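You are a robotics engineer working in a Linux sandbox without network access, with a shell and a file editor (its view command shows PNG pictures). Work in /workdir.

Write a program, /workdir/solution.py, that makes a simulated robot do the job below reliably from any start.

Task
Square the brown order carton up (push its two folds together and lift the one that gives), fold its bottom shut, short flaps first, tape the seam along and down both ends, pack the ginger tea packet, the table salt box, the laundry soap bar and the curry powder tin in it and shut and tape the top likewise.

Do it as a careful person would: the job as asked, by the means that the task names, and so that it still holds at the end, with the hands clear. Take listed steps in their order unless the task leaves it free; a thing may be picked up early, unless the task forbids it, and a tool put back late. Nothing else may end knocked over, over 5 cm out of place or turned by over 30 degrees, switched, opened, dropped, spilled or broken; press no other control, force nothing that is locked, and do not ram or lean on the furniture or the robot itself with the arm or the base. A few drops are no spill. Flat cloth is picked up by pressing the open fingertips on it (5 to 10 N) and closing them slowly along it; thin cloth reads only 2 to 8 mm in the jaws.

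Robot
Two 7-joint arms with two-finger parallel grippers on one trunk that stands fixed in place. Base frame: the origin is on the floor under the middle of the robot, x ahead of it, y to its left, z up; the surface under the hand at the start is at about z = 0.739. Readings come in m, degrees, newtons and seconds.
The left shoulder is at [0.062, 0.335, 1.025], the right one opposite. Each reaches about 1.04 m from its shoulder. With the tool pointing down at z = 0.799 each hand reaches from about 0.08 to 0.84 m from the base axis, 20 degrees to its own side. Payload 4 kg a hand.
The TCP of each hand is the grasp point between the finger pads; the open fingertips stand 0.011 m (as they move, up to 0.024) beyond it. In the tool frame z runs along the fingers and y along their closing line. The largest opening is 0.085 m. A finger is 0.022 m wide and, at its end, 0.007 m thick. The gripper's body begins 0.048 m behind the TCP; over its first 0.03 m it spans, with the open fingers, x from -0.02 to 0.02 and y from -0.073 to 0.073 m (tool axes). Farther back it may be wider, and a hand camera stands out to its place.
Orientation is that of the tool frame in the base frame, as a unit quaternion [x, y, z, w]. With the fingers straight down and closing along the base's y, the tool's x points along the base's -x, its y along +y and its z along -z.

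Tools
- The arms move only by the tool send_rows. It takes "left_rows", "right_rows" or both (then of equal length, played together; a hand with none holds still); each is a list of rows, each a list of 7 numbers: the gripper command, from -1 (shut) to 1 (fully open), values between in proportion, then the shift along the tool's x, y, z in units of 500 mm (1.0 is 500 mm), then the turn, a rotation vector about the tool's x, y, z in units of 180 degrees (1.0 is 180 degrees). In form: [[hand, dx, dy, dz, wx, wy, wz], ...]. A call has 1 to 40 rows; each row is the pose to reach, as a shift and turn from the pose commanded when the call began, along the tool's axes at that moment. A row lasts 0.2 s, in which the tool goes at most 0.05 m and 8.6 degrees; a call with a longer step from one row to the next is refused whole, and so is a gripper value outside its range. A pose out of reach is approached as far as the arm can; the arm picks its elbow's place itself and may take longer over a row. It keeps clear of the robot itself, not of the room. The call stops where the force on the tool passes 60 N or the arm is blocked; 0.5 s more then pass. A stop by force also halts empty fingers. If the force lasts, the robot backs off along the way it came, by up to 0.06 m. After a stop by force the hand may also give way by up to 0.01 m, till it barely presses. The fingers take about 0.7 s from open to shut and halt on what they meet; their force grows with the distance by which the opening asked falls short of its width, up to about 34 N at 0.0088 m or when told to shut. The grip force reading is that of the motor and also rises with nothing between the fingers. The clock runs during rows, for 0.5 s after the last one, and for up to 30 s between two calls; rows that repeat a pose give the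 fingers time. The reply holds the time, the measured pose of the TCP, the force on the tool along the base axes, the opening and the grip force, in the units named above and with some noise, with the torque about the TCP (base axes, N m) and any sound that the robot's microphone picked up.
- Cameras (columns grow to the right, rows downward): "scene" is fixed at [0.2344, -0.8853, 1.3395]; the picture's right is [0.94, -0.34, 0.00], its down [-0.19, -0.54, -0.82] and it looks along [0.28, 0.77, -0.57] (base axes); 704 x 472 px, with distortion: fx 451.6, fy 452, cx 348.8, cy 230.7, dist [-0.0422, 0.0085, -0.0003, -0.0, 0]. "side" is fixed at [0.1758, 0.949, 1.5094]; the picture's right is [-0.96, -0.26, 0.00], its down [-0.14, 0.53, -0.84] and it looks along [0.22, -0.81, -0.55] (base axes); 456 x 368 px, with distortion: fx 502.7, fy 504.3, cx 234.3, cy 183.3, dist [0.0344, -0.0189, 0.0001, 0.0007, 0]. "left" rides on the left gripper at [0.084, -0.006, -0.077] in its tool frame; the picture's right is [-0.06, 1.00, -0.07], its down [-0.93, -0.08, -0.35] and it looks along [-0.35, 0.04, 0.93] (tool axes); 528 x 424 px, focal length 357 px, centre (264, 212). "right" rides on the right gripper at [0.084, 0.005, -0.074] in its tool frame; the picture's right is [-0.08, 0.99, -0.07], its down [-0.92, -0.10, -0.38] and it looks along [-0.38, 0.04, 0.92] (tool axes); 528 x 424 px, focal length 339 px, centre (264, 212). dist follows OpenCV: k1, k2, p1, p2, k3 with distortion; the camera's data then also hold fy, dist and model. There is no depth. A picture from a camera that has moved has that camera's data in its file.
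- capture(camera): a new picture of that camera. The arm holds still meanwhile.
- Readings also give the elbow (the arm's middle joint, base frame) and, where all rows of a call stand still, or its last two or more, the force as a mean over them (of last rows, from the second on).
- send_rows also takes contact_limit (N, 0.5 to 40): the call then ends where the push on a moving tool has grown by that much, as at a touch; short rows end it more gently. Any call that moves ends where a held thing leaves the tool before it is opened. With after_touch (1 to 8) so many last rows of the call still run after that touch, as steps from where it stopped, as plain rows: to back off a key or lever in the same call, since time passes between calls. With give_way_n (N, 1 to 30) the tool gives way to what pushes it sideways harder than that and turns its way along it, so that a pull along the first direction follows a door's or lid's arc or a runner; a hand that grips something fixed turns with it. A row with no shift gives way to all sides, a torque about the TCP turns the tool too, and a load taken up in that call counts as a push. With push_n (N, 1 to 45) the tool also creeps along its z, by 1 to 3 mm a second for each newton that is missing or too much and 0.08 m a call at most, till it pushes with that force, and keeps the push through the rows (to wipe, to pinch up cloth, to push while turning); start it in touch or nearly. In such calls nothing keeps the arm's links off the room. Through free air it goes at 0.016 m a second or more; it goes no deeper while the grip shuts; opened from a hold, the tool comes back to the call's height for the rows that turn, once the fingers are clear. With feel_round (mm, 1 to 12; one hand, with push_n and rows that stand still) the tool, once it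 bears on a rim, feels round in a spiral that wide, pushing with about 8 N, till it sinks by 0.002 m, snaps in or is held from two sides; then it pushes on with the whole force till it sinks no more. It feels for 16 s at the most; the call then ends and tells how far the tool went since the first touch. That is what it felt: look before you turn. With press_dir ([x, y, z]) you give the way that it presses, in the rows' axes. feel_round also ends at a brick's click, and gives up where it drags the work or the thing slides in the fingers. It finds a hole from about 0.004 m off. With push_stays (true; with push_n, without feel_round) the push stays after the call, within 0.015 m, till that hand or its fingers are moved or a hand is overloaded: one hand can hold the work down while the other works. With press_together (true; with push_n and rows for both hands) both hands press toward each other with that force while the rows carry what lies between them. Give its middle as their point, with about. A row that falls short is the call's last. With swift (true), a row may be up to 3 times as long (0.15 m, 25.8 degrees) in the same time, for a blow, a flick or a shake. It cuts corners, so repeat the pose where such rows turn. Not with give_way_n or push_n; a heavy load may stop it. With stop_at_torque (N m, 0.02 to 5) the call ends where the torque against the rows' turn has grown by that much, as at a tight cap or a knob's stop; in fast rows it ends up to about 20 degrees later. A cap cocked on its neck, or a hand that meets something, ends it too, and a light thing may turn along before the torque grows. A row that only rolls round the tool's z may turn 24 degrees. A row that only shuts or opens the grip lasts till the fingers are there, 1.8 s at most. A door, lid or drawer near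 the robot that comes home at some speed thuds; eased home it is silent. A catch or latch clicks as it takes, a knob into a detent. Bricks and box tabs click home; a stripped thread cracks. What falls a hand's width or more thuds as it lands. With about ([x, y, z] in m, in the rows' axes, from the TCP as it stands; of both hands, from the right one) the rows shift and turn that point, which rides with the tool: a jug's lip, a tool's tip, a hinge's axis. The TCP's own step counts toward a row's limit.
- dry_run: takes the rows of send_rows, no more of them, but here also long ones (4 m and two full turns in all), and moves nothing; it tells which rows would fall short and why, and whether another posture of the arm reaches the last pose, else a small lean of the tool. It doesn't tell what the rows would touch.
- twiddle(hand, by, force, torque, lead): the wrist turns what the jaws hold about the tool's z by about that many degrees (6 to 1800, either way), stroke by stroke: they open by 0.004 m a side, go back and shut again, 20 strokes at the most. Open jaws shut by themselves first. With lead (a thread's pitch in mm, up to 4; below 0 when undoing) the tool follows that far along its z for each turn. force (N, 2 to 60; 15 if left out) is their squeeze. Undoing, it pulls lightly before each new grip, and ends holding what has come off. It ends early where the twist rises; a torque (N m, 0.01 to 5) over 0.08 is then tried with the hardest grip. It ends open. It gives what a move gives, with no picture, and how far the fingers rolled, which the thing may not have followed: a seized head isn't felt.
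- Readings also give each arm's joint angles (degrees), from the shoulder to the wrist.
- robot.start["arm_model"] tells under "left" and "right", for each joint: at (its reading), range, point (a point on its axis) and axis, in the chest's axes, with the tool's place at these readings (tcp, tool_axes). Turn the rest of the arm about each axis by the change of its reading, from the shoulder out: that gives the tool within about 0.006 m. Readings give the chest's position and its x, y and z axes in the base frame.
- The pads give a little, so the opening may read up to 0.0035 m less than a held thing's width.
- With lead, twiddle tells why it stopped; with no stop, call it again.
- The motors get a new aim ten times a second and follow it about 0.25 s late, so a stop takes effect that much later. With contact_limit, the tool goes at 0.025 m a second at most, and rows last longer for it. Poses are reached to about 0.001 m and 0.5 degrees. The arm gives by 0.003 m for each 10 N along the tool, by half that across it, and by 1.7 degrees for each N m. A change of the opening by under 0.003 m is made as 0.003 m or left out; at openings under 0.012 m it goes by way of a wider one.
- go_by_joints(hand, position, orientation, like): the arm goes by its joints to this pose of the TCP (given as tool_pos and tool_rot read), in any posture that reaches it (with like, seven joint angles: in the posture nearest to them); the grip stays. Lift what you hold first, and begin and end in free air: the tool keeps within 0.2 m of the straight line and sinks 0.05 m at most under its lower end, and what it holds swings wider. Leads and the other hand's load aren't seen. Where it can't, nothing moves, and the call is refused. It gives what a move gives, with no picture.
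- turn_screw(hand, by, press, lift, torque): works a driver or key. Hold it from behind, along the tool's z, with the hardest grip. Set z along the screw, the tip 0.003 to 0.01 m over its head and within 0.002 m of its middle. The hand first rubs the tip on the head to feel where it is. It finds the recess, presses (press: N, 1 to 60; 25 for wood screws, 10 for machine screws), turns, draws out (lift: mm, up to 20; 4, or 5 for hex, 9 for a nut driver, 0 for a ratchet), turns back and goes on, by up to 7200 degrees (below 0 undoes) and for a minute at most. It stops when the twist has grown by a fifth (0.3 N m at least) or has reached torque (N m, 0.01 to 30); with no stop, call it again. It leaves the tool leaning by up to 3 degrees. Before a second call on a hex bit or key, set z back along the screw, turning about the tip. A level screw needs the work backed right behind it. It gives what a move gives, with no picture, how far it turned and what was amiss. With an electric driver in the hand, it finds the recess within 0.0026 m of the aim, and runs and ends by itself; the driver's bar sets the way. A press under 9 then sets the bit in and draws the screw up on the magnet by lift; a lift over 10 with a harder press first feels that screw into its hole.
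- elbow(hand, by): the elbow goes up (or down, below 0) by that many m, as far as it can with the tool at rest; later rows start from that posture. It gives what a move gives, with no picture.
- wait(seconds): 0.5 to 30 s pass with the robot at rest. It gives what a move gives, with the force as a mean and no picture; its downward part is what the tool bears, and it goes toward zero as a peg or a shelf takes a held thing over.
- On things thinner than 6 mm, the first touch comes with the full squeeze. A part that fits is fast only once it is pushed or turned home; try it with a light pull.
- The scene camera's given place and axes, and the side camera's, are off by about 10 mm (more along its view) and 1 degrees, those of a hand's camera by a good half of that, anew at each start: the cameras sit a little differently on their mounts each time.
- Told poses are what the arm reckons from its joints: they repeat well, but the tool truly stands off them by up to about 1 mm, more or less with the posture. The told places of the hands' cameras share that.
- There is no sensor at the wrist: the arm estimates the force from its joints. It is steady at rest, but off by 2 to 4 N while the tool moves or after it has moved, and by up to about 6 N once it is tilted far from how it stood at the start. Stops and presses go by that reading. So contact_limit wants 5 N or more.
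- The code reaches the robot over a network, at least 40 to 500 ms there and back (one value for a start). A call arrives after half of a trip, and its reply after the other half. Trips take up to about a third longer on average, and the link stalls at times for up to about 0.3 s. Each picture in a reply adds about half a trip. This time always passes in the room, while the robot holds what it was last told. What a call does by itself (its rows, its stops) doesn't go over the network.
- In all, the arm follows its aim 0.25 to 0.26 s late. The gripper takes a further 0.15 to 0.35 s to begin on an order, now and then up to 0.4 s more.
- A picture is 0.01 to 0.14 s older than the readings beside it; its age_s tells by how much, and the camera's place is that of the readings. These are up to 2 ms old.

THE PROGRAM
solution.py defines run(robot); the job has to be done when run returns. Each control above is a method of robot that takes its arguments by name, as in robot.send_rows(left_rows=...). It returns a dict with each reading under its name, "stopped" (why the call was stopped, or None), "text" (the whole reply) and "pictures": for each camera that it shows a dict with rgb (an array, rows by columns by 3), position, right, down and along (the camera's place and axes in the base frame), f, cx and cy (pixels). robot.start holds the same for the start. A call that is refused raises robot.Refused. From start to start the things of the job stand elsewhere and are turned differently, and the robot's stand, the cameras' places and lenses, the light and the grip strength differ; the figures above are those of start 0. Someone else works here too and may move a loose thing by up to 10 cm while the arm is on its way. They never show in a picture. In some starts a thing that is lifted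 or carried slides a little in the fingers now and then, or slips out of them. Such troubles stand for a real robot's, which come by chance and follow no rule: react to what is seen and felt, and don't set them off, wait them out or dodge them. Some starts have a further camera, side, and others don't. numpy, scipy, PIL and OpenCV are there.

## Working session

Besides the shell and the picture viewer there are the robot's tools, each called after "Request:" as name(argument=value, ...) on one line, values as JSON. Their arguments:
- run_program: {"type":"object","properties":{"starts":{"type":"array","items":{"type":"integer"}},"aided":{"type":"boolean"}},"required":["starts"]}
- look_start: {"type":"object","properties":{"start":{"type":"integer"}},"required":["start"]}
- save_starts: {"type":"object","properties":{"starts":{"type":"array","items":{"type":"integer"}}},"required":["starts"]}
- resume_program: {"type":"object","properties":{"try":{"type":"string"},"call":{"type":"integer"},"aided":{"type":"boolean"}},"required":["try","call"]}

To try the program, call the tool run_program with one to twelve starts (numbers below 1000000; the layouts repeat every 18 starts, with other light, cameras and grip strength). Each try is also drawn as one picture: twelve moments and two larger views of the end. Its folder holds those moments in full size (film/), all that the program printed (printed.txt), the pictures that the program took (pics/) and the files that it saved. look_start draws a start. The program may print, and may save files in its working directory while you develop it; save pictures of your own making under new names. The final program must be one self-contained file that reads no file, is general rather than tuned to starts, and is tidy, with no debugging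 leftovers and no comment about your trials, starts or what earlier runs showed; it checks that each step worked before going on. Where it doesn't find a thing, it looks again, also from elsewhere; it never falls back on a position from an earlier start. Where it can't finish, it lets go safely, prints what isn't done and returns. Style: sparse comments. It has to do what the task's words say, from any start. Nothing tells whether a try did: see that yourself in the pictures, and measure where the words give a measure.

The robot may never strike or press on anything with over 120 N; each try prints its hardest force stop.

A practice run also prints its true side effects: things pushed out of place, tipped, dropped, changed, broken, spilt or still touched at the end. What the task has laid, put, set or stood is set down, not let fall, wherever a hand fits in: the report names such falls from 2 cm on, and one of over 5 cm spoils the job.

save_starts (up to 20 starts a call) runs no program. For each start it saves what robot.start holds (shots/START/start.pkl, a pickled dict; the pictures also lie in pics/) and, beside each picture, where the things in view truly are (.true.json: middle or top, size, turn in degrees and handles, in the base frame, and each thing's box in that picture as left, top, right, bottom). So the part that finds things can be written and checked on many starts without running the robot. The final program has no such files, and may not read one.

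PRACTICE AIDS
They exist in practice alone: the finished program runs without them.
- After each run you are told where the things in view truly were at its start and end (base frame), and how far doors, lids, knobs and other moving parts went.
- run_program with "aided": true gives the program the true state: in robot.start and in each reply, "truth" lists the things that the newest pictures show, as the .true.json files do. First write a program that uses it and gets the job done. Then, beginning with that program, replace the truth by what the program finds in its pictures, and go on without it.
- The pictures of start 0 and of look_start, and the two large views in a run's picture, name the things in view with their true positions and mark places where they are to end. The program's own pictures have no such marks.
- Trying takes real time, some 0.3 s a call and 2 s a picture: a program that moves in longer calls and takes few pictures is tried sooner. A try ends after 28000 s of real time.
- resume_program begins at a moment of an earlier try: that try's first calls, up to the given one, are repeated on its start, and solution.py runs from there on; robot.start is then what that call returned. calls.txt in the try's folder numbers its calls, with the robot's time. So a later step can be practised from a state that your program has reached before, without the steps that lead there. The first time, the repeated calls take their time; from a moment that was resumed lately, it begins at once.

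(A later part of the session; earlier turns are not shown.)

```bash
cd /workdir && cat src/b_bot.py
```

```text
class Bot:
    """Moves the hands through steps (a pose for each hand named) and keeps them clear of the known things."""
    # Spheres (x, y, z, radius) that cover gripper, camera and wrist in the tool's axes.
    BODY = [(0, 0.048, -0.05, 0.022), (0, -0.048, -0.05, 0.022), (0, 0.048, -0.08, 0.024), (0, -0.048, -0.08, 0.024),
            (0, 0, -0.115, 0.04), (0, 0, -0.17, 0.045), (0, 0, -0.24, 0.05), (0, 0, -0.31, 0.06),
            (0.082, 0, -0.096, 0.027), (0.06, 0, -0.164, 0.038), (-0.038, 0, -0.1, 0.022)]

    def __init__(self, robot):
        self.robot = robot
        self.last = robot.start
        self.arm = {h: Arm(h, robot.start) for h in HANDS}
        self.aim = {h: self.pose(h) for h in HANDS}
        self.jaw = {h: self.gap(h) for h in HANDS}
        self.load = {h: [] for h in HANDS}
        self.things = {'trunk': Box((-0.06, 0, 1.1), np.eye(3), (0.08, 0.08, 0.9))}
        self.table = 0.74
        self.heard = ''

    def pose(self, h):
        return np.array(self.last[h + '_tool_pos']), Rotation.from_quat(self.last[h + '_tool_rot']).as_matrix()

    def gap(self, h):
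        return self.last[h + '_finger_gap']

    def force(self, h):
        return np.array(self.last.get(h + '_mean force') or self.last[h + '_wrist_force'])

    def holds(self, h):
        return self.gap(h) > self.jaw[h] + 0.0005 and self.last[h + '_grip_force'] > 3

    def joints(self, h):
        return np.array(self.last[h + '_joint angles'])

    def spheres(self, h, poses, elbows, gap):
        own = np.array(self.BODY + [(0, s * (gap / 2 + 0.004), z, 0.011) for s in (1, -1)
                                    for z in (-0.02, tip_length(gap) - 0.011)] + self.load[h])
        hand = np.array([p + own[:, :3] @ R.T for p, R in poses])
        wrist, shoulder = hand[:, 7], self.arm[h].shoulder
        links = [wrist + s * (elbows - wrist) for s in (0.25, 0.5, 0.75, 1)]
        links += [elbows + s * (shoulder - elbows) for s in (0.25, 0.5, 0.75, 1)]
        links += [links[-1] - Z * 0.1, links[-1] - Z * 0.2]
        return np.concatenate([hand, np.stack(links, 1)], 1), np.r_[own[:, 3], [0.055] * len(links)]

    def rate(self, steps, jaw=None, skip=(), margin=0.02, onward=False):
        """How awkward these poses are for the joints, and how near they come to things and to each other."""
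        cost, bodies, gaps, tracks = 0.0, [], [], by_hand(steps)
        for h, poses in tracks.items():
            resting = all(pose is self.aim[h] for pose in poses)
            poses = poses[:1] if resting else poses
            strain, _, elbows = self.arm[h].plan(poses, self.joints(h) if onward else None)
            points, radii = self.spheres(h, poses, elbows, (jaw or {}).get(h, self.jaw[h]))
            bodies.append((points, radii))
            if not resting:
                cost += strain
                gaps += [(box.distance(points) - radii).min(1) for name, box in self.things.items() if name not in skip]
                gaps.append((points[..., 2] - radii).min(1) - self.table + margin)
        if len(bodies) == 2:
            (a, ra), (b, rb) = bodies
            gaps.append((np.linalg.norm(a[:, :, None] - b[:, None], axis=3) - ra[:, None] - rb).min((1, 2)))
        return cost + sum(500 * (np.maximum(0, 1 - gap / margin) ** 2 + np.maximum(0, gap / -0.002) ** 2).sum() for gap in gaps)

    def best(self, motion, *options, jaw=None, skip=(CARTON,)):
        """The least awkward motion (a list of phases, each a list of steps) among all combinations of the options."""
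        return min((motion(*choice) for choice in itertools.product(*options)),
                   key=lambda phases: self.rate(sum(phases, []), jaw, skip))

    def each(self, motion, *options, **rating):
        """The same for two hands that keep apart anyway, each choosing for itself."""
        left, right = (self.best(motion, [h], *options, **rating) for h in HANDS)
        return [[{**a, **b} for a, b in zip(*phase)] for phase in zip(left, right)]

    def row(self, h, p, R):
        p0, R0 = self.aim[h]
        turned = Rotation.from_matrix(R0.T @ R).as_rotvec() / math.pi
        return [float(v) for v in (np.clip(2 * self.jaw[h] / OPEN - 1, -1, 1), *(R0.T @ (p - p0) / 0.5), *turned)]

    def send(self, fine, **options):
        """Plays one row for each step. Returns why the rows ended early, or None."""
        rows = {h + '_rows': [self.row(h, *pose) for pose in poses] for h, poses in by_hand(fine).items()}
        self.last = self.robot.send_rows(**rows, **options)
        self.heard += self.last.get('heard') or ''
        why = self.last['stopped']
        self.aim.update({h: self.pose(h) for h in HANDS} if why else fine[-1])
        for h in fine[-1]:
            if not within(self.pose(h), self.aim[h], 0.02 + 0.001 * np.linalg.norm(self.force(h))):
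                why = f'the {h} hand fell short'
                self.aim.update({h: self.pose(h) for h in fine[-1]})
        for h in HANDS:
            if self.load[h] and not self.holds(h):
                self.load[h] = []
                raise Trouble(f'the {h} hand lost what it held')
        return why

    def path(self, steps, pace, deg):
        now, fine = dict(self.aim), []
        for to in steps if isinstance(steps, list) else [steps]:
            n = math.ceil(max(max(np.linalg.norm(to[h][0] - now[h][0]) / pace, angle(now[h][1], to[h][1]) / deg, 1)
                              for h in to))
            fine += [{h: blend(now[h], to[h], (i + 1) / n) for h in to} for i in range(n)]
            now = to
        return fine

    def attempt(self, steps, pace=0.03, deg=8.0, hold=0, jaw=None, **options):
        """Returns why the hands did not get through the steps, or None."""
        fine, before = self.path(steps, pace, deg), dict(self.aim)
        fine += fine[-1:] * hold
        self.jaw.update({h: jaw[h] for h in fine[0] if h in (jaw or {})})
        while fine:
            why = self.send(fine[:40], **options)
            parted = re.search(r'row (\d+) \(\w+ hand\): the held thing left', why or '')
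            if parted:
                # Empty fingers that come off the card count as having lost it.
                fine = self.path([{**before, **step} for step in fine[int(parted[1]) - 1:]], pace, deg)
            elif why:
                return why
            else:
                fine = fine[40:]
        return None

    def move(self, steps, **how):
        why = self.attempt(steps, **how)
        if why:
            raise Trouble(why)

    def insist(self, step, **how):
        """Moves on past the step by as much as the arms give under their load."""
        self.move({h: shifted(pose, self.aim[h][0] - self.pose(h)[0]) for h, pose in step.items()}, **how)

    def grip(self, **jaws):
        self.attempt({h: self.aim[h] for h in jaws}, hold=1, jaw=jaws)

    def route(self, h, poses, height, inward):
        """Waypoints to the first of these poses, turning the tool the way round that its joints allow."""
        arm, home = self.arm[h], np.array([0.42, self.arm[h].side * 0.3, 0])
        ends = []
        for p, R in (self.aim[h], poses[0]):
            via = p + inward * (home - p)
            ends.append((np.r_[via[:2], max(p[2], height)], R))
        q0 = arm.plan([self.aim[h], ends[0]], self.joints(h))[1][-1]
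        q1 = arm.plan([ends[1]] + poses)[1][0]
        n = math.ceil(np.abs(q1 - q0).max() / 30 + 1e-6)
        middle = [(ends[0][0] + s * (ends[1][0] - ends[0][0]), arm.orientation(q0 + s * (q1 - q0)))
                  for s in np.arange(1, n) / n]
        return [ends[0]] + middle + [ends[1], poses[0]]

    def travel(self, steps, jaw=None, skip=()):
        """Takes the hands through free air to the first step, in postures that suit the later ones."""
        todo = by_hand(steps)
        while todo:
            ways = []
            for (h, poses), rise, inward in itertools.product(todo.items(), (0, 0.06, 0.12, 0.2, 0.3, 0.4), (0, 0.35, 0.8)):
                low = min(self.aim[h][0][2], poses[0][0][2])
                way = [{h: pose} for pose in self.route(h, poses, low + rise, inward)]
                fine = [{**self.aim, **step} for step in self.path(way, 0.03, 15)]
                ways.append((self.rate(fine, jaw, skip, 0.03, onward=True) + 8 * len(fine), h, way))
            _, h, way = min(ways, key=lambda w: w[0])
            poses = todo.pop(h)
            if self.attempt(way, pace=0.048, deg=8.4, jaw=jaw) or self.joints(h)[5] < 0:
                self.untwist(h, poses)
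            self.settle(h, poses[0])

    def settle(self, h, goal):
        """After a stop, or with a load, the hand stands a little off its aim."""
        if not within(self.pose(h), goal, 0.0015):
            self.aim[h] = self.pose(h)
            self.move({h: goal})

    def untwist(self, h, poses):
        p, R = poses[0]
        try:
            self.last = self.robot.go_by_joints(hand=h, position=(p + Z * 0.05).tolist(),
                                                orientation=Rotation.from_matrix(R).as_quat().tolist(),
                                                like=self.arm[h].plan(poses)[1][0].tolist())
        except self.robot.Refused as refusal:
            raise Trouble(f'the {h} hand cannot get there: {refusal}') from None
        self.aim[h] = self.pose(h)
        self.move({h: poses[0]})
```

```bash
cd /workdir && cat src/c_eyes.py
```

```text
TEA, SALT, SOAP = list(GOODS)[:3]
# log(red / green), log(green / blue) and their spreads
COLOURS = {CARTON: (0.23, 0.32, 0.09, 0.12), TEA: (0.53, 0.70, 0.10, 0.25), SALT: (0.02, 0.03, 0.08, 0.10),
           SOAP: (0.10, 0.75, 0.09, 0.18), GUN: (0.80, 0.10, 0.17, 0.14)}
PAPER = (0.05, 0.1)
HINT, MATCH = 0.3, 0.5
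VIEW_DISTANCE = {CARTON: 0.44, GUN: 0.38, LEAFLET: 0.5}
LOOKOUTS = [('left', 0.45, 0.15), ('right', 0.5, -0.35), ('left', 0.7, 0.2), ('right', 0.75, -0.25),
            ('right', 0.6, -0.65), ('left', 0.35, 0.4)]


def cuboid(centre, size):
    return np.array(centre) + np.array(list(itertools.product((-0.5, 0.5), repeat=3))) * size


def parts(name, thing):
    """The convex pieces of a thing that show its colour, each as corner points in the base frame."""
    if name == CARTON:
        quads = thing.panels()
        normals = np.cross(quads[:, 1] - quads[:, 0], quads[:, 2] - quads[:, 1])[:, None]
        normals *= SKIN / np.linalg.norm(normals, axis=2, keepdims=True)
        local = np.concatenate([quads + normals, quads - normals], 1)
    elif name == GUN:
        local = [cuboid(*GUN_GRIP), np.array([HUB + swung(X, Y, deg) * HUB_RADIUS for deg in range(0, 360, 10)])]
    else:
        local = [cuboid((0, 0, 0), 2 * thing.half)]
    return [thing.centre + points @ thing.R.T for points in local]


def likeliest(found):
    return max(found, key=lambda pair: pair[0])


def fill(mask, outlines, value):
    for points in outlines:
        cv2.fillConvexPoly(mask, cv2.convexHull(np.clip(points * 16, -1e6, 1e6).round().astype(np.int32)), value, shift=4)
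    return mask


class Shot:
    """A picture of a hand camera, sorted by colour. `fix` corrects the camera's place and axes, `tint` its colours."""

    def __init__(self, picture, fix, tint):
        self.rgb, self.fix = picture['rgb'].astype(np.float32), fix
        self.place = np.array(picture['position'])
        self.axes = np.column_stack([picture[k] for k in ('right', 'down', 'along')])
        self.focal, self.middle = picture['f'], np.array([picture['cx'], picture['cy']]) - 0.5
        tone = np.log(cv2.GaussianBlur(self.rgb, (0, 0), 0.8) + 8)
        self.light, self.hue = tone.mean(2), -np.diff(tone, axis=2) - tint
        bluish = (self.hue[..., 0] < -0.1) & (self.hue.sum(2) < -0.15)
        bluish |= bluish.mean() < 0.02
        table = (*np.minimum(np.median(self.hue[bluish], 0), (-0.17, 0.07)), 0.09, 0.11)
        label = np.argmin([(((self.hue - c[:2]) / c[2:]) ** 2).sum(2) for c in (*COLOURS.values(), table)], 0)
        label[self.light < 3.2] = -1
        masks = self.masks = {name: label == k for k, name in enumerate((*COLOURS, 'table'))}
        white = np.maximum(3.7, self.light - np.linalg.norm(self.hue - PAPER, axis=2))
        masks[LEAFLET] = white > cv2.blur(white, (121, 121)) + 0.05
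        masks[TIN] = ~(masks[GUN] | masks[TEA] | masks[SOAP])
        brighter = self.light - np.median(self.light[bluish])
        masks[CARTON] |= masks[TEA] | masks[SALT] & (brighter < 0) & (self.hue.sum(2) > 0.15)   # tape, and shade
        masks[SALT] &= brighter > 0.2

    def mask(self, name):
        size = 3 if name in (CARTON, LEAFLET) else 7
        mask = cv2.morphologyEx(np.uint8(self.masks[name]), cv2.MORPH_CLOSE, np.ones((size, size)))
        if name == LEAFLET:
            cv2.drawContours(mask, cv2.findContours(mask, cv2.RETR_EXTERNAL, cv2.CHAIN_APPROX_SIMPLE)[0], -1, 1, -1)
        return np.float32(mask) * 2 - 1

    def tint(self):
        """How far the brown card in the picture is off its colour."""
        off, tint = self.hue[self.light > 4.3] - COLOURS[CARTON][:2], np.zeros(2)
        for window in (0.17, 0.1, 0.06):
            card = off[np.abs(off - tint).max(1) < window]
            if len(card) > 0.03 * self.light.size:
                tint = np.median(card, 0)
        return tint

    def erase(self, name, pieces):
        covered = fill(np.zeros(self.light.shape, np.uint8), map(self.pixels, pieces), 1)
        self.masks[name] &= cv2.dilate(covered, np.ones((5, 5))) == 0

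    def pixels(self, points, fix=None):
        fix = self.fix if fix is None else fix
        local = ((points - self.place) @ self.axes - fix[:3]) @ cv2.Rodrigues(fix[3:])[0]
        return self.middle + self.focal * local[..., :2] / np.maximum(local[..., 2:], 0.01)

    def cast(self, points, height):
        eye = self.place + self.axes @ self.fix[:3]
        return eye + (points - eye) * (height - eye[2]) / (points[..., 2:] - eye[2])

    def at(self, image, pixels):
        return cv2.remap(image, pixels.astype(np.float32), None, cv2.INTER_LINEAR)

    def plan(self, image, centre, reach, cell):
        """The image laid out on a level grid round that point, and the grid."""
        span = np.arange(-round(reach / cell), round(reach / cell) + 1) * cell
        grid = centre + span[:, None, None] * X + span[None, :, None] * Y
        return self.at(image, self.pixels(grid)), grid

    def match(self, name, thing, reach, yaws):
        """Score (1 is a full match) and pose of the best overlap of the thing's outline with its colour."""
        if name == TIN and thing.R[2, 2] > 0.5:
            return self.match_lid(thing, reach)
        size = np.linalg.norm(thing.half) * 1.5 + 0.02
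        cell = size / 50
        seen, grid = self.plan(self.mask(name), thing.centre, reach + size, cell)
        far = np.linalg.norm(grid - thing.centre, axis=2) > reach
        found = []
        for yaw in yaws:
            turned = thing.but(R=turn(Z, yaw) @ thing.R)
            outlines = [(self.cast(p, thing.centre[2]) - thing.centre)[:, 1::-1] / cell + 50 for p in parts(name, turned)]
            inside = fill(np.zeros((101, 101), np.float32), outlines, 1)
            rim = cv2.dilate(inside, np.ones((11, 11))) - inside
            score = cv2.filter2D(seen, -1, 0.65 * inside / inside.sum() - 0.35 * rim / rim.sum()) - 9 * far
            found.append((score.max(), turned.but(centre=grid.reshape(-1, 3)[score.argmax()])))
        return likeliest(found)

    def match_lid(self, tin, reach):
        """The tin is known by the rings on its lid."""
        top = tin.centre + Z * tin.half[2]
        light, grid = self.plan(self.light, top, reach, 0.001)
        coloured = 1 - self.plan(np.float32(self.masks[TIN]), top, reach, 0.001)[0]
        dx, dy = np.gradient(light)
        slope = (dx + 1j * dy) ** 2 / (dx * dx + dy * dy + 0.03 ** 2)
        span = np.arange(-28, 29)
        spoke = span[:, None] + 1j * span
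        rings = np.exp(2j * np.angle(spoke)) * (np.abs(np.abs(spoke) - 20) < 6.5)
        score = (cv2.filter2D(slope.real, -1, rings.real) + cv2.filter2D(slope.imag, -1, rings.imag)) / np.abs(rings).sum()
        score = 2 * score - 2 * cv2.blur(coloured, (35, 35))
        return score.max(), tin.but(centre=grid.reshape(-1, 3)[score.argmax()] - Z * tin.half[2])

    def edges(self, name, thing, window, fix):
        """Points on the thing's outline (as blends of two corners), their normals, where the picture has the edge,
        and how many such points there ought to be."""
        outlines = [self.pixels(p, fix) for p in parts(name, thing)]
        corners = np.concatenate(outlines)
        samples, first = [], 0
        for points in outlines:
            hull = cv2.convexHull(points.astype(np.float32), returnPoints=False)[:, 0] + first
            first += len(points)
            for i, j in zip(hull, np.roll(hull, -1)):
                n = min(int(np.linalg.norm(corners[j] - corners[i]) / 4), 150)
                samples += [(i, j, (k + 0.5) / n) for k in range(n)]
        i, j, s = (np.array(column) for column in zip(*samples))
        run = corners[j] - corners[i]
        at = corners[i] + run * s[:, None]
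        normal = run[:, ::-1] * [1, -1] / np.linalg.norm(run, axis=1, keepdims=True)
        free = fill(np.ones(self.light.shape, np.float32), outlines, 0)
        outer = (self.at(free, at[:, None] + normal[:, None] * [[2], [5]]) > 0.99).all(1)
        plain = np.float32(self.masks['table'] | self.masks[name])
        hidden = (self.at(plain, at[:, None] + normal[:, None] * [[-5], [5]]) < 0.5).all(1)
        offsets = np.arange(-window - 4, window + 5)
        colour = self.at(self.mask(name), at[:, None] + normal[:, None] * offsets[:, None])
        drop = cv2.filter2D(colour, -1, np.array([[1.0] * 4 + [0] + [-1] * 4]) / 8)[:, 4:-4]
        best = (drop - 0.01 * np.abs(offsets[4:-4])).argmax(1)
        at = at + normal * (best - window)[:, None]
        across = self.at(self.rgb, at[:, None] + normal[:, None] * np.arange(-3, 4)[:, None])
        step = across[:, :1] - across[:, -1:]
        share = np.clip(((across - across[:, -1:]) * step).sum(2) / ((step ** 2).sum(2) + 1), 0, 1)
        at += normal * (share.sum(1, keepdims=True) - 3.5)
        keep = outer & (drop.max(1) > 0.75)
        return i[keep], j[keep], s[keep, None], normal[keep], at[keep], (outer * (1 - 0.7 * hidden)).sum()


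class Eyes:
    def __init__(self, bot):
        self.bot, self.things = bot, bot.things
        self.fix = {h: np.zeros(6) for h in HANDS}
        self.tint = {h: np.zeros(2) for h in HANDS}
        self.top = np.zeros((0, 2), np.float32)
        self.overview, self.otherwise, self.mount = [], [], {}
        for h in HANDS:
            (p, R), shot = bot.pose(h), Shot(bot.robot.start['pictures'][h], self.fix[h], self.tint[h])
            self.mount[h] = R.T @ (shot.place - p), R.T @ shot.axes

    def shoot(self, h, balance=False):
        picture = self.bot.robot.capture(camera=h)['pictures'][h]
        if balance:
            self.tint[h] = Shot(picture, self.fix[h], 0).tint()
        return Shot(picture, self.fix[h], self.tint[h])

    def viewpoint(self, h, target, distance, slant, veer, roll):
        away = swung(X, Y, heading(target - self.bot.arm[h].shoulder) - veer * self.bot.arm[h].side)
        along = swung(-Z, away, slant)
        place, axes = self.mount[h]
        R = turn(along, roll) @ frame(along, np.cross(away, Z)) @ turn(X, -3) @ axes.T
        return target - along * distance - R @ place, R

    def view(self, h, target, distance, slants=(0, 12, 25, 40), rolls=(-60, 0, 60)):
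        bot, veers = self.bot, (20, 45) if min(slants) else (0, 30)

        def awkward(option):
            pose = self.viewpoint(h, target, distance, *option)
            return bot.rate({**bot.aim, h: pose}, margin=0.06) + 0.2 * angle(pose[1], bot.aim[h][1]) + 3 * option[0]

        pose = self.viewpoint(h, target, distance, *min(itertools.product(slants, veers, rolls), key=awkward))
        bot.travel({h: pose}, WIDE)

    def park(self, *hands):
        poses = {h: self.viewpoint(h, np.array([0.58, 0.17 if h == 'left' else -0.47, 0.74]), 0.6, -4, 0, 0) for h in hands}
        self.bot.travel({h: pose for h, pose in poses.items() if not within(pose, self.bot.aim[h], 0.01)}, WIDE)

    def fit(self, name, thing, shots, calibrate=False):
        """Moves the thing's outline onto the edges in the pictures. Returns the share that fits, and the thing."""
        spread = np.array([0.03, 0.03, 15, 10, 10, 10] + ([0.005] * 3 + [0.01] * 3) * 2 * calibrate)

        def model(x):
            moved = {'centre': thing.centre + [x[0], x[1], 0], 'R': turn(Z, x[2]) @ thing.R}
            if name == CARTON and thing.corner > 20:
                moved['corner'] = thing.corner + x[3]
                moved['folds'] = [np.add(fold, x[4:6] * (fold[1] < 80 and end * thing.R[2, 2] > 0.5))
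                                  for end, fold in zip((-1, 1), thing.folds)]
            return thing.but(**moved)

        def fixes(x):
            return [shot.fix + (x[6:12] if shot.fix is self.fix['left'] else x[12:]) if calibrate else shot.fix
                    for shot in shots]

        def misfit(x):
            corners = np.concatenate(parts(name, model(x)))
            gaps = []
            for shot, fix, (i, j, s, normal, at, _) in zip(shots, fixes(x), edges):
                uv = shot.pixels(corners, fix)
                gaps.append(((uv[i] + (uv[j] - uv[i]) * s - at) * normal).sum(1))
            return np.concatenate(gaps)

        x = np.zeros(len(spread))
        for window in (16, 8, 4, 3):
            edges = [shot.edges(name, model(x), window, fix) for shot, fix in zip(shots, fixes(x))]
            for _ in range(3):
                weight = 0.5 / np.hypot(1, misfit(x) * 4 / window)
                x = least_squares(lambda y: np.r_[misfit(y * spread) * weight, y], x / spread, max_nfev=3).x * spread
        share = (np.abs(misfit(x)) < 2).sum() / max(20, sum(e[-1] for e in edges))
        if calibrate and share > MATCH:
            self.fix['left'] += x[6:12]
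            self.fix['right'] += x[12:]
        fitted = model(x)
        # Flaps that are nearly down hardly show in the outline.
        return share, fitted.folded(90, 90) if name == CARTON and fitted.lean() > 68 else fitted

    def shapes(self, name):
        """The ways in which a thing can lie on the table."""
        table = self.bot.table
        if name == CARTON:
            return [self.things.get(CARTON) or Carton(Z * (table + FLAT_MIDDLE), frame(X, Y), 2), *self.otherwise]
        if name == LEAFLET:
            return [Box(Z * (table + 0.132), frame(swung(Z, X, 29.5), X), (0.002, 0.42, 0.303))]
        a, b, c = GOODS.get(name, GUN_SIZE)
        sizes = [(a, b, c), (a, c, b), (b, c, a)][:1 if name in (GUN, TIN) else 3]
        return [Box(Z * (table + size[2] / 2), np.eye(3), size) for size in sizes]

    def seek(self, name, shape, shots, near=None):
        """Score and rough pose of the best match in these pictures, near a place or anywhere."""
        yaws = {CARTON: range(-48, 49, 8), LEAFLET: range(-32, 33, 8), GUN: range(0, 360, 8)}.get(name, range(0, 180, 12))
        found = []
        for shot in shots:
            middle = shot.cast(shot.place + shot.axes[:, 2], shape.centre[2]) if near is None else near
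            thing = shape.but(centre=np.r_[middle[:2], shape.centre[2]])
            thing = shot.match(name, thing, 0.45 if near is None else 0.14, yaws)[1]
            for _ in range(2):
                score, thing = shot.match(name, thing, 0.05, range(-6, 7, 2))
            found.append((score, thing))
        return likeliest(found)

    def hide_others(self, name, shots):
        for shot, big in itertools.product(shots, (CARTON, GUN, LEAFLET)):
            if big in self.things and name not in (big, CARTON):
                thing = self.things[big]
                roll = [thing.centre + cuboid(ROLL, (0.11, 0.11, 0.06)) @ thing.R.T]
                shot.erase(name, roll if big == GUN else parts(big, thing))

    def locate(self, name, shapes, shots, near):
        found = [self.seek(name, shape, shots, near) for shape in shapes]
        return likeliest(self.fit(name, thing, shots) if score > HINT and name != TIN else (score, thing)
                         for score, thing in found)

    def hints(self, name, shots):
        self.hide_others(name, shots)
        for _ in range(3):
            score, thing = self.seek(name, self.shapes(name)[0], shots)
            if score < HINT:
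                return
            if self.to_edge([thing.centre])[0] > 0:
                yield thing
            for shot in shots:
                shot.erase(name, parts(name, thing))

    def leads(self, name):
        """Guesses at the thing's pose: where it was, then what is seen from other places over the table."""
        if name in self.things:
            yield self.things[name]
        elif name == LEAFLET:
            yield self.shapes(name)[0].but(centre=self.things[CARTON].centre + [0.33, 0, 0.13])
        else:
            yield from self.hints(name, self.overview)
        for h, x, y in LOOKOUTS:
            self.park(other(h))
            self.view(h, np.array([x, y, self.bot.table]), 0.58)
            self.chart([self.shoot(h)])
            yield from self.hints(name, self.overview)

    def find(self, name, hands=HANDS):
        """Looks at a thing from near by, and follows it if it is not where it was."""
        slants = (35, 45) if name == LEAFLET else (25, 35) if len(hands) == 2 else (0, 12, 25, 40)
        for lead in self.leads(name):
            for _ in range(3):
                for h in hands:
                    self.view(h, lead.centre, VIEW_DISTANCE.get(name, 0.25), slants)
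                shots = [self.shoot(h) for h in hands]
                self.hide_others(name, shots)
                score, thing = self.locate(name, self.shapes(name), shots, lead.centre)
                settled = np.linalg.norm((thing.centre - lead.centre)[:2]) < 0.04
                if score > MATCH and settled:
                    self.things[name], self.otherwise = thing, self.otherwise * (name != CARTON)
                    return thing
                if score < HINT or settled:
                    break
                lead = thing
        raise Trouble(f'the {name} is not to be seen')

    def confirm(self, name, hands):
        """Checks, from where the hands are now, that nobody has moved the thing since it was found."""
        known, shots = self.things[name], [self.shoot(h) for h in hands]
        score, thing = self.seek(name, known, shots, known.centre) if name == TIN else self.fit(name, known, shots)
        require(score > HINT and np.linalg.norm(thing.centre - known.centre) < 0.008, f'the {name} has moved')

    def to_edge(self, points):
        return np.array([cv2.pointPolygonTest(self.top, (float(p[0]), float(p[1])), True) for p in points])

    def chart(self, shots):
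        """Adds what these pictures show to the outline of the table top."""
        self.overview, seen = shots, 0
        for shot in shots:
            mask, grid = shot.plan(np.float32(shot.masks['table']), np.array([0.6, -0.15, self.bot.table]), 0.8, 0.005)
            seen = np.maximum(seen, mask)
        seen = cv2.morphologyEx(np.uint8(cv2.blur(seen, (3, 3)) > 0.5), cv2.MORPH_OPEN, np.ones((7, 7)))
        require(seen.any(), 'the table is not to be seen')
        top = max(cv2.findContours(seen, cv2.RETR_EXTERNAL, cv2.CHAIN_APPROX_SIMPLE)[0], key=cv2.contourArea)[:, 0]
        self.top = cv2.convexHull(np.r_[self.top, np.float32(grid[top[:, 1], top[:, 0], :2])])[:, 0]

    def look_round(self):
        self.park(*HANDS)
        self.chart([self.shoot(h, balance=CARTON not in self.things) for h in HANDS])

    def calibrate(self):
        """Sees the flat carton with each camera turned two ways, which tells how the cameras sit on the hands."""
        flat, shots = self.things[CARTON], []
        for h in HANDS:
            self.park(other(h))
            for roll in (-70, 70):
                self.view(h, flat.centre, 0.44, rolls=(roll,))
                shots.append(self.shoot(h, balance=True))
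        share, _ = self.fit(CARTON, self.seek(CARTON, flat, shots, flat.centre)[1], shots, calibrate=True)
        require(share > MATCH, 'the views of the carton do not agree')
```

```bash
cd /workdir && cat src/d_job.py
```

```text
class Job:
    def __init__(self, robot):
        self.bot = Bot(robot)
        self.eyes = Eyes(self.bot)
        self.things = self.bot.things
        self.station = self.seam = self.slope = self.gun_place = None
        self.pushes = 0
        self.loose = list(GOODS)
        self.stacks = {1: [], -1: []}
        self.taped = [False, False]

    @property
    def carton(self):
        return self.things[CARTON]

    def steps(self):
        """What is to be done, how, and how to tell that it is done."""
        return [('find the things', self.survey, lambda: self.seam is not None),
                ('move the goods aside', self.make_room, lambda: not self.in_the_way()),
                ('draw the carton in', self.draw_in, lambda: self.placed(2, X)),
                ('square the carton up', self.square, lambda: self.carton.corner > 70),
                ('turn it bottom up', lambda: self.tumble(0), lambda: self.carton.R[2, 2] < -0.5),
                ('line it up', self.line_up, lambda: self.placed(0, self.seam)),
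                ('shut and tape the bottom', self.seal, self.sealed),
                ('turn it upright', lambda: self.tumble(1), lambda: self.carton.R[2, 2] > 0.5),
                ('line it up again', self.line_up, lambda: self.placed(0, self.seam)),
                ('spread the top flaps', self.spread, lambda: self.carton.lean() < -25),
                ('pack the goods', self.pack, lambda: not self.loose),
                ('shut and tape the top', self.seal, self.sealed)]

    def achieve(self, action, done):
        for _ in range(TRIES):
            if done():
                return
            try:
                action()
            except Trouble as trouble:
                print(f'Setback: {trouble}')
                self.withdraw()
            if self.seam is not None:
                self.eyes.find(CARTON)
        require(done(), f'{TRIES} tries did not do it')

    def withdraw(self):
        bot = self.bot
        for h in HANDS[::-1]:
            p, R = bot.aim[h]
            if p[2] < bot.table + 0.24:
                bot.attempt({h: (p + (Z - R[:, 2]) * 0.045, R)}, pace=0.015)
        self.eyes.park(*HANDS)

    def expect(self, *cartons):
        """The next look tells whether the carton has become one of these or is as it was."""
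        self.things[CARTON], *self.eyes.otherwise = *cartons, self.carton

    def placed(self, axis, way):
        return (np.linalg.norm((self.carton.centre - self.station)[:2]) < 0.025
                and abs(self.carton.R[:, axis] @ way) > cos_sin(8)[0])

    def sealed(self):
        return self.taped[self.carton.upper] and self.carton.lean() == 90

    def survey(self):
        bot, eyes = self.bot, self.eyes
        self.things.pop(CARTON, None)
        eyes.look_round()
        flat = next(eyes.leads(CARTON), None)
        require(flat, f'the {CARTON} is not to be seen')
        self.things[CARTON] = flat
        (above, on), = bot.best(lambda *style: [[self.on_flat('left', *style, z) for z in (0.12, 0)]], *STANCES, jaw=SHUT)
        bot.travel([above, on], SHUT)
        self.level(self.feel(on, 0.02))
        bot.move(above)
        eyes.calibrate()
        eyes.look_round()
        eyes.find(CARTON, ['right'])
        for name in (LEAFLET, GUN):
            eyes.find(name, ['right'])
        eyes.park('right')
        for name in GOODS:
            eyes.find(name, ['left'])
        self.choose_station()

    def on_flat(self, h, lean, roll, height):
        """Shut fingertips over that hand's end of the flat carton."""
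        out = self.carton.R[:, 0] * self.bot.arm[h].side
        point = np.r_[(self.carton.centre + out * 0.13)[:2], self.bot.table + FLAT_TOP[h] + height]
        away = swung(X, Y, heading(point - self.bot.arm[h].shoulder))
        return {h: touching(frame(swung(-Z, away, lean), away) @ turn(Z, roll), point, Z)}

    def feel(self, step, doubt):
        """How much higher than expected the hand meets what lies under it."""
        bot, (h,) = self.bot, step
        bot.move(raised(step, doubt), pace=0.02, hold=2)
        require(bot.attempt(raised(step, -doubt - 0.004), pace=0.0015, contact_limit=7), 'the table is not to be felt')
        rise = bot.pose(h)[0][2] - step[h][0][2]
        bot.move(raised(step, rise + 0.005), hold=1)
        bot.settle(h, bot.aim[h])
        return rise

    def level(self, rise):
        self.bot.table += rise
        for thing in self.things.values():
            thing.centre = thing.centre + Z * rise

    def spots(self, edge, leaflet, gun):
        """Places on the table, and how much each lacks of that room to its edges, the leaflet and the tape gun."""
        grid = np.array([(x, y, self.bot.table + 0.02)
                         for x in np.arange(0.28, 0.76, 0.01) for y in np.arange(-0.4, 0.55, 0.01)])
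        return grid, (np.maximum(0, edge - self.eyes.to_edge(grid))
                      + np.maximum(0, leaflet - self.things[LEAFLET].distance(grid))
                      + np.maximum(0, gun - self.things[GUN].distance(grid)))

    def choose_station(self):
        """Settles where the carton is worked on, which way its seam runs, and how the tape gun is held."""
        bot = self.bot
        spots, lack = self.spots(0.14, 0.18, 0.27)
        off = np.linalg.norm(spots[:, :2] - HANDY, axis=1) / 0.1
        self.station = spots[(off ** 3 + (lack / 0.005) ** 2).argmin()]
        tops = [np.r_[self.station[:2], bot.table + height] for height in (0.105, 0.18)]
        gun = self.things[GUN]

        def strain(choice):
            seam, slope = choice
            grasp = gun_grasp(slope)[0]
            return (sum(bot.rate(sum(self.taping(top, seam, grasp), []), SHUT, (CARTON, *GOODS)) for top in tops)
                    + bot.rate({'right': carried(grasp, 0, gun.centre, gun.R)}, SHUT, (GUN, CARTON)))

        seams = [swung(X, Y, deg) for deg in range(170, 226, 5)]
        self.seam, self.slope = min(itertools.product(seams, (100, 90, 80, 70)), key=strain)

    def crowding(self, name, points, room):
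        """How much these points lack of that room to the work, the flat carton and the other goods."""
        work = Box(self.station, np.eye(3), WORK_AREA)
        boxes = [work, self.carton] + [self.things[good] for good in GOODS if good != name]
        return sum(np.maximum(0, room - box.distance(points)) for box in boxes)

    def in_the_way(self):
        return [name for name in GOODS if self.crowding(name, self.things[name].spine(), 0.055).any()]

    def make_room(self):
        todo = self.in_the_way()
        while todo:
            name = self.easiest(todo)
            good = self.eyes.find(name, ['left'])
            spots, lack = self.spots(0.06, 0.13, 0.12)
            lack += self.crowding(name, spots, 0.1)
            spot = spots[(np.linalg.norm(spots - good.centre, axis=1) - spots[:, 1] * 0.5 + 100 * lack).argmin()]
            self.transfer(name, np.r_[spot[:2], self.bot.table], range(-180, 180, 45), 0.07)
            self.eyes.park('right')
            todo.remove(name)

    def draw_in(self):
        """Slides the flat carton under both hands' fingertips to the station."""
        bot, flat = self.bot, self.carton
        goal, yaw = np.r_[self.station[:2], flat.centre[2]], -heading(flat.R[:, 2])

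        def motion(h, *style):
            def at(s, height):
                to = flat.centre + s * (goal - flat.centre)
                return {h: carried(self.on_flat(h, *style, height)[h], flat.centre, to, turn(Z, yaw * s * s))}

            return [at(0, 0.1), at(0, 0.01)], [at(s, -DRAG) for s in np.linspace(0, 1, 9)], [at(1, 0.1)]

        phases = near, slide, leave = bot.each(motion, *STANCES, jaw=SHUT)
        bot.travel(sum(phases, []), SHUT)
        bot.move(near)
        bot.move(slide, pace=0.008, deg=3)
        bot.move(leave)
        self.things[CARTON] = flat.but(centre=goal, R=turn(Z, yaw) @ flat.R)

    def square(self):
        """The folds give only where the fingers' edges meet them at the height of the crease. Card springs back,
        so the corner is taken well past square."""
        bot, flat = self.bot, self.carton
        left, _, back = flat.R.T
        half, wall = HALF_LENGTH - SKIN, 2 * (HALF_WIDTH - SKIN)
        base = np.r_[flat.centre[:2], bot.table] + left * cos_sin(flat.corner)[0] * wall / 2
        rise = dict.fromkeys(HANDS, 0.0)

        def foot(corner):
            return base - left * np.interp(corner, [30, 90], [0, cos_sin(flat.corner)[0] * wall / 2])

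        def at(tilt, camera, corner, squeeze=0.0, press=0.005, away=0.0):
            up = swung(Z, -back, tilt * min(1, (corner - 2) / 40))
            R = frame(-swung(up, left, np.interp(corner, [30, 95], [6, 35])), left)
            prop = foot(corner) + left * (half + 2 * SKIN * cos_sin(corner)[1] - squeeze + away) + Z * (0.0016 + away)
            edge = foot(corner) - left * (half - squeeze) + Z * SKIN + swung(-left, Z, corner) * (wall - press)
            S = frame(-swung(up, -left, np.interp(corner, [30, 90], [10, 4])), back * camera)
            poses = touching(R, prop, left, Z), (edge - S @ [0, -np.sign(S[:, 1] @ left) * OPEN / 2, tip_length(OPEN)], S)
            return {h: shifted(pose, Z * rise[h]) for h, pose in zip(HANDS, poses)}

        def motion(*style):
            ready = at(*style, flat.corner, -0.012, 0)
            return ([raised(ready, 0.1)], [ready], [at(*style, flat.corner, 0.005, 0)],
                    [at(*style, 30, squeeze, 0) for squeeze in np.arange(0.006, 0.035, 0.004) if flat.corner < 20],
                    [at(*style, corner) for corner in range(45, 101, 5) if corner > flat.corner],
                    [at(*style, 100, away=0.15)], [at(*style, corner, away=0.15) for corner in range(104, 134, 4)],
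                    [at(*style, corner, 0, 0.002, 0.15) for corner in range(124, 75, -8)] + [at(*style, 74, 0, -0.06, 0.15)])

        jaw, styles = {'left': 0, 'right': OPEN}, ((0, -12, 12, 24), (1, -1))
        phases = bot.best(motion, *styles, jaw=jaw)
        bot.travel(sum(phases, []), jaw)
        self.eyes.confirm(CARTON, HANDS)
        if flat.corner < 20:
            felt = [self.feel(raised(only(h, phases[1])[0], -OFF_TABLE[h]), 0.006) for h in HANDS]
            self.level(np.mean(felt))
            rise.update(zip(HANDS, felt + np.array([0.5, 1]) * (0, 0.002, -0.002)[self.pushes % 3]))
            self.pushes += 1
        above, ready, touch, pushes, lift, leave, crease, ease = bot.best(motion, *styles, jaw=jaw)
        bot.move(ready, pace=0.015)
        self.expect(*(flat.but(centre=foot(corner) + swung(-left, Z, corner) * wall / 2 + Z * 2 * SKIN, corner=corner)
                      for corner in (84, 60, 35)))
        bot.move(touch, pace=0.003, hold=1)
        for push in pushes:
            bot.move(push, pace=0.01, hold=2)
            if sum((bot.pose(h)[0] - pushes[0][h][0]) @ swung(left, -Z, 12) * bot.arm[h].side for h in HANDS) < 0.015:
                break
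            if push is pushes[-1] or bot.force('left') @ left > 38:
                bot.move(touch + ready + above, pace=0.01)
                raise Trouble('the folds do not give')
        bot.move(lift, pace=0.01)
        bot.move(leave)
        bot.move(crease, pace=0.012, hold=14)
        bot.move(ease)

    def tumble(self, axis):
        """Clamps the carton between both hands and gives it a quarter turn about one of its level axes."""
        bot, carton = self.bot, self.carton
        side = carton.R[:, axis] * np.sign(carton.R[1, axis])
        ahead = np.cross(side, Z)
        yaw = turn(Z, 90 - heading(side))
        after = carton.but(R=yaw @ turn(side, 90) @ carton.R, corner=90)
        corners = after.panels().reshape(-1, 3)

        def place(roll, lift):
            R = yaw @ turn(side, roll)
            return np.r_[self.station[:2], bot.table + lift - (corners @ (R @ carton.R)[2]).min()], R

        def motion(h, roll, slope):
            n, up = side * bot.arm[h].side, swung(Z, ahead, roll)

            def clamp(apart, to=carton.centre, R=np.eye(3)):
                pose = touching(frame(-swung(n, up, slope), -up), carton.centre + n * (half + apart), n, gap=OPEN)
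                return {h: carried(pose, carton.centre, to, R)}

            return ([raised(clamp(0.04), 0.06), clamp(0.03)], [clamp(-CLAMP)],
                    [raised(clamp(-CLAMP), 0.025)] + [clamp(-CLAMP, *place(r, 0.025)) for r in range(0, 91, 10)],
                    [clamp(apart, *place(90, 0.001)) for apart in (-CLAMP, 0.02)], [clamp(0.045, *place(90, 0.06))])

        half = (HALF_LENGTH, HALF_WIDTH)[axis] + SKIN
        phases = near, close, carry, release, leave = bot.each(motion, range(-70, 1, 10), (15, 25, 40, 55), jaw=WIDE)
        bot.travel(sum(phases, []), WIDE)
        bot.move(near)
        bot.move(close, pace=0.005, hold=2)
        self.expect(after.but(centre=place(90, 0)[0]))
        why = bot.attempt(carry, pace=0.015, deg=5)
        if why:
            bot.move(carry[:1] + close + near[::-1], pace=0.01, deg=5)
            raise Trouble(why)
        bot.move(release, pace=0.005)
        bot.move(leave)

    def line_up(self):
        """Pinches both short flaps and turns the carton, held square, till its seam runs the way the tape will."""
        bot, carton = self.bot, self.carton
        end = carton.R[:, 0] * np.sign(carton.R[:, 0] @ (Y - self.seam))
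        wall = carton.R @ swung(-X, Y, carton.corner)
        skew, yaw = wrap(heading(carton.R[:, 1]) - heading(wall)), wrap(heading(-self.seam) - heading(end))
        goal = np.r_[self.station[:2], carton.centre[2]]
        jaw = dict.fromkeys(HANDS, 0.035)

        def motion(h, camera, lean):
            def at(s):
                R = turn(Z, s * (yaw + skew)) @ frame(-swung(Z, wall, lean), wall * camera)
                out = turn(Z, s * yaw) @ end * bot.arm[h].side
                tip = carton.centre + s * (goal - carton.centre) + out * HALF_LENGTH + Z * (SHORT_HINGE + FLAP - 0.028)
                return {h: (tip - R[:, 2] * tip_length(0), R)}

            return ([raised(at(0), 0.06), at(0)], [raised(at(s), 0.006) for s in np.linspace(0, 1, 13)] + [at(1)],
                    [raised(at(1), 0.06)])

        phases = near, carry, leave = bot.each(motion, (1, -1), range(-30, 31, 15), jaw=jaw)
        bot.travel(sum(phases, []), jaw)
        bot.move(near, pace=0.015, contact_limit=BUMP)
        bot.grip(**SHUT)
        self.expect(carton.but(centre=goal, R=turn(Z, yaw) @ carton.R, corner=90))
        try:
            require(all(bot.gap(h) > 0.002 for h in HANDS), 'the fingers missed a flap')
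            bot.move(carry, pace=0.015, deg=5)
        finally:
            bot.grip(**jaw)
        bot.move(leave)

    def stance(self):
        """The way that the tape runs along the standing carton, and the way to the robot's left across it."""
        seam = self.carton.R[:, 0] * np.sign(self.carton.R[:, 0] @ self.seam)
        return seam, np.cross(seam, Z)

    def seal(self):
        self.taped[self.carton.upper] = False
        if self.carton.lean() < 25:
            self.fold_short_flaps()
        self.fold_long_flaps()
        self.tape()
        self.taped[self.carton.upper] = True

    def fold_short_flaps(self):
        """Ends with the open right hand holding both of them down."""
        bot, carton = self.bot, self.carton
        seam, left = self.stance()

        def short(R, out, fold, reach, aside, **fingers):
            hinge = carton.centre + out * HALF_LENGTH + Z * SHORT_HINGE + aside
            return on_flap(R, hinge, out, fold, reach, **fingers)

        def motion(camera, lean, veer):
            spanning = frame(-swung(Z, -left, lean), -left * camera)
            outer = -np.sign(spanning[:, 1] @ seam)
            leaning = frame(-swung(Z, swung(seam, left, veer), 35), seam)

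            def at(near, far):
                return {'left': short(leaning, seam, near, np.interp(near, [0, 55], [0.055, 0.03]), 0),
                        'right': short(spanning, -seam, far, 0.058, -left * 0.02, gap=OPEN, finger=outer)}

            folding = [at(min(96, max(fold, 1.5 * fold)), fold) for fold in [*range(-16, 90, 8), 94]]
            gone = {**folding[-1], 'left': shifted(folding[-1]['left'], leaning[:, 2] * -0.12)}
            return [raised(at(-25, -25), 0.07), at(-25, -25)], folding, [gone]

        jaw = {'left': 0, 'right': OPEN}
        phases = near, folding, gone = bot.best(motion, (1, -1), (0, 8), (0, 20, 35), jaw=jaw)
        bot.travel(sum(phases, []), jaw)
        bot.move(near)
        bot.move(folding, pace=0.012, hold=2)
        bot.insist(folding[-1], hold=8)
        bot.move(only('left', gone))
        bot.insist({'right': folding[-1]['right']})
        require(within(bot.pose('right'), folding[-1]['right'], 0.007), 'the short flaps do not go down')

    def fold_long_flaps(self):
        """Ends with the left hand on the seam, holding both of them down."""
        bot, carton = self.bot, self.carton
        seam, left = self.stance()

        def motion(h, lean, camera):
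            out = left * bot.arm[h].side
            R, hinge = frame(-swung(Z, out, lean), out * camera), carton.centre + out * HALF_WIDTH + Z * LONG_HINGE
            folding = [on_flap(R, hinge, out, fold, 0.055) for fold in range(0, 91, 10)]
            start = shifted(folding[0], out * 0.085 - Z * 0.012)
            phases = [shifted(start, Z * 0.06), start], folding + [shifted(folding[-1], -Z * HOLD_DOWN)]
            return [[{**bot.aim, h: pose} for pose in phase] for phase in phases]

        self.eyes.otherwise = [carton.folded(90, 50)]
        for h in HANDS:
            near, folding = (only(h, phase) for phase in bot.best(motion, [h], (25, 35, 45), (1, -1), jaw={h: 0}))
            bot.travel(near + folding, SHUT)
            bot.move(near)
            bot.move(folding, pace=0.012, hold=8)
            if h == 'left':
                bot.move({'right': shifted(bot.aim['right'], Z * 0.11)}, pace=0.015)
            require(abs(bot.pose(h)[0][2] - folding[-2][h][0][2]) < 0.007, f'the {h} flap does not lie down')

        hold = self.taping(carton.top(), seam, gun_grasp(self.slope)[0])[0][0]['left']
        bot.move([{'left': shifted(bot.aim['left'], Z * 0.005)}, {'left': shifted(hold, Z * (HOLD_DOWN + 0.001))},
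                  {'left': hold}], pace=0.006, deg=4, hold=2)
        bot.move({'right': shifted(bot.aim['right'], Z * 0.08 - left * 0.05)}, pace=0.015)
        self.things[CARTON] = carton.folded(90, 90)

    def taping(self, top, seam, grasp):
        """The left hand holds the flaps down; the right one rolls the gun up one end, along, and down the other."""
        left = np.cross(seam, Z)
        R = frame(-swung(Z, left, 25), left)
        edge = left * -0.011 * cos_sin(25)[0] - Z * HOLD_DOWN
        on_seam = touching(R, top + seam * 0.05 + left * 0.004 + edge, Z)
        beside = touching(R, top + seam * 0.02 + left * 0.064 + edge, Z)
        end = HALF_LENGTH + SKIN
        wall, lid = ROLLER_RADIUS - WALL_PRESS, ROLLER_RADIUS - TOP_PRESS

        def at(hold, s, z, tilt):
            nose = -swung(Z, seam, tilt)
            G = frame(-left, nose)
            return {'left': hold, 'right': carried(grasp, ROLLER, top + seam * s + Z * z, G)}

        def corner(hold, sign, tilt, degs):
            return [at(hold, sign * (end + lid * cos_sin(d)[0]), lid * cos_sin(d)[1], tilt) for d in degs]

        pause = -0.07, lid, 8
        return ([at(on_seam, -end - 0.035, 0.04, 5), at(on_seam, -end - 0.024, -TAB, 5)],
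                [at(on_seam, -end - wall, -TAB, 5)],
                [at(on_seam, -end - wall, -0.008, 5)] + corner(on_seam, -1, 5, (0, 30, 60, 90)) + [at(on_seam, *pause)],
                [at(pose, *pause) for pose in (shifted(on_seam, Z * 0.02), shifted(beside, Z * 0.02), beside)],
                corner(beside, 1, 55, (90, 60, 30, 0)), [at(beside, end + wall, z, 55) for z in (-0.008, -TAB)],
                [at(beside, end + wall, -TAB, tilt) for tilt in (47, 42, 37, 32)])

    def tape(self):
        bot, eyes = self.bot, self.eyes
        eyes.otherwise = []
        carton = eyes.find(CARTON, ['right'])
        eyes.otherwise = [carton.folded(90, 50)]
        seam, left = self.stance()
        gun = eyes.find(GUN, ['right'])
        self.gun_place = self.gun_place or gun
        grasp, spheres = gun_grasp(self.slope)
        self.pick(GUN, {'right': carried(grasp, 0, gun.centre, gun.R)}, 0.05, 0, spheres)
        try:
            self.roll_tape(self.taping(carton.top(), seam, grasp))
        finally:
            if bot.load['right']:
                roller = bot.aim['right'][0] + bot.aim['right'][1] @ spheres[1][:3]
                away = seam * np.sign((roller - carton.centre) @ seam) * 0.035
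                bot.move([{'right': shifted(bot.aim['right'], away + Z * rise)} for rise in (0.005, 0.14)], pace=0.015)
                bot.move({'left': shifted(bot.aim['left'], Z * 0.08 + left * 0.05)}, pace=0.015)
                self.put(GUN, {'right': carried(grasp, 0, self.gun_place.centre, self.gun_place.R)}, 0.07, 0.05)
                self.things[GUN], self.gun_place = self.gun_place, None

    def roll_tape(self, phases):
        """The tape is heard to rip off the roll while it is laid, and to snap when it is cut."""
        bot = self.bot
        near, stick, start, swap, along, down, cut = phases

        def lay(steps, rips):
            bot.heard = ''
            bot.move(steps, pace=0.004, deg=3, hold=2)
            require(bot.heard.count('rip') >= rips, 'the tape does not stick')

        require(abs(bot.gap('right') - 0.022) < 0.005, f'the {GUN} sits askew in the fingers')
        bot.travel(only('right', sum(phases, [])), skip=(GUN,))
        bot.move(only('right', near), pace=0.02, hold=2)
        lay(only('right', stick + start), 3)
        bot.move(swap, pace=0.015, hold=2)
        lay(along, 6)
        lay(down, 1)
        bot.heard = ''
        for step in cut:
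            bot.move(step, deg=3, hold=2)
            if 'snap' in bot.heard:
                return
        raise Trouble('the tape was not cut')

    def spread(self):
        """Bends the long top flaps outward, so that a hand with its camera fits in."""
        bot, carton = self.bot, self.carton
        seam, left = self.stance()

        def motion(lean):
            def at(fold):
                return {h: on_flap(frame(-swung(Z, out, lean), out), carton.centre + out * HALF_WIDTH + Z * LONG_HINGE,
                                   -out, fold, 0.06) for h, out in zip(HANDS, (left, -left))}

            return ([raised(at(-12), 0.06), at(-12)], [at(fold) for fold in range(0, 81, 10)],
                    [at(fold) for fold in range(70, 19, -10)] + [raised(at(20), 0.06)])

        phases = near, bend, leave = bot.best(motion, (20, 30), jaw=SHUT)
        bot.travel(sum(phases, []), SHUT)
        bot.move(near)
        self.expect(carton.folded(0, -45))
        bot.move(bend, pace=0.012, hold=12)
        bot.move(leave)

    def pick(self, name, take, opening, squeeze, spheres):
        bot, (h,) = self.bot, take
        bot.travel([raised(take, 0.09), take], {h: opening})
        self.eyes.confirm(name, [h])
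        bot.move(take, pace=0.015, contact_limit=BUMP)
        bot.grip(**{h: squeeze})
        if not bot.holds(h):
            bot.grip(**{h: opening})
            raise Trouble(f'the fingers missed the {name}')
        bot.load[h] = spheres
        bot.move(raised(take, 0.07), pace=0.015, hold=2)

    def put(self, name, place, height, opening):
        bot, (h,) = self.bot, place
        bot.travel([raised(place, height), place], skip=(name,))
        bot.attempt(raised(place, -0.001), pace=0.01, contact_limit=BUMP)
        if bot.pose(h)[0][2] > place[h][0][2] + 0.02:
            bot.move(raised(place, height), pace=0.015)
            raise Trouble(f'something is in the way of the {name}')
        bot.load[h] = []
        bot.grip(**{h: opening})
        bot.move(raised(place, height), pace=0.015)

    def grasp(self, name, h, twist, lean):
        good = self.things[name]
        camera = turn(Z, twist) @ good.R[:, 0]
        R = frame(-swung(Z, -camera, lean), camera)
        return {h: (good.centre + Z * (good.half[2] - 0.021) - R[:, 2] * tip_length(2 * good.half[1]), R)}

    def easiest(self, names):
        def effort(name):
            jaw = dict.fromkeys(HANDS, 2 * self.things[name].half[1] + 0.014)
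            return min(self.bot.rate(self.grasp(name, h, twist, 0), jaw, (name,)) for h in HANDS for twist in twists(name))

        return min(names, key=effort)

    def transfer(self, name, foot, headings, lift, skip=()):
        bot, good = self.bot, self.things[name]
        width, goal = 2 * good.half[1], foot + Z * good.half[2]
        opening = width + 0.014

        def motion(h, twist, lean, facing):
            take = self.grasp(name, h, twist, lean)
            place = {h: carried(take[h], good.centre, goal, turn(Z, facing - heading(take[h][1][:, 0])))}
            return [raised(take, 0.07), take], [raised(place, lift), place]

        (_, take), (_, place) = bot.best(motion, HANDS, twists(name), (0, 5, 10), headings,
                                         jaw=dict.fromkeys(HANDS, opening), skip=(name, *skip))
        h, = take
        self.eyes.park(other(h))
        self.pick(name, take, opening, width - 0.003, [(x, 0, 0.02, 0.032) for x in (-0.03, 0, 0.03)])
        try:
            self.put(name, place, lift, width + 0.007)
        finally:
            if bot.load[h]:
                self.put(name, take, 0.07, width + 0.007)
        self.things[name] = good.but(centre=goal, R=place[h][1] @ take[h][1].T @ good.R)

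    def pack(self):
        """Two stacks of two, crosswise: the tallest thing shares one with the lowest, and the tin bears nothing."""
        while self.loose:
            order = sorted(GOODS, key=lambda good: self.things[good].half[2])
            mate = dict(zip(order, order[::-1]))
            name = self.easiest([good for good in self.loose if good != TIN or mate[TIN] not in self.loose])
            end = min(self.stacks, key=lambda e: (self.stacks[e] != [mate[name]], len(self.stacks[e])))
            self.eyes.find(name, ['left'])
            seam, left = self.stance()
            height = 4 * SKIN + sum(2 * self.things[good].half[2] for good in self.stacks[end])
            foot = np.r_[(self.carton.centre + seam * end * 0.039)[:2], self.bot.table + height]
            self.transfer(name, foot, (heading(left), heading(-left)), 0.21 - height, (CARTON, *GOODS.keys() - self.loose))
            if self.eyes.find(CARTON).but(folds=((90, 90), (0, 0))).distance(self.things[name].centre) < 0:
                self.loose.remove(name)
                self.stacks[end].append(name)


def run(robot):
    job = Job(robot)
    steps = job.steps()
    for k, (task, action, done) in enumerate(steps):
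        try:
            job.achieve(action, done)
        except (Trouble, robot.Refused) as trouble:
            print(f'Could not {task} ({trouble}). Not done: ' + ', '.join(step[0] for step in steps[k:]) + '.')
            with contextlib.suppress(Trouble, robot.Refused):
                job.withdraw()
            return
    print('The carton is packed and sealed.')
```

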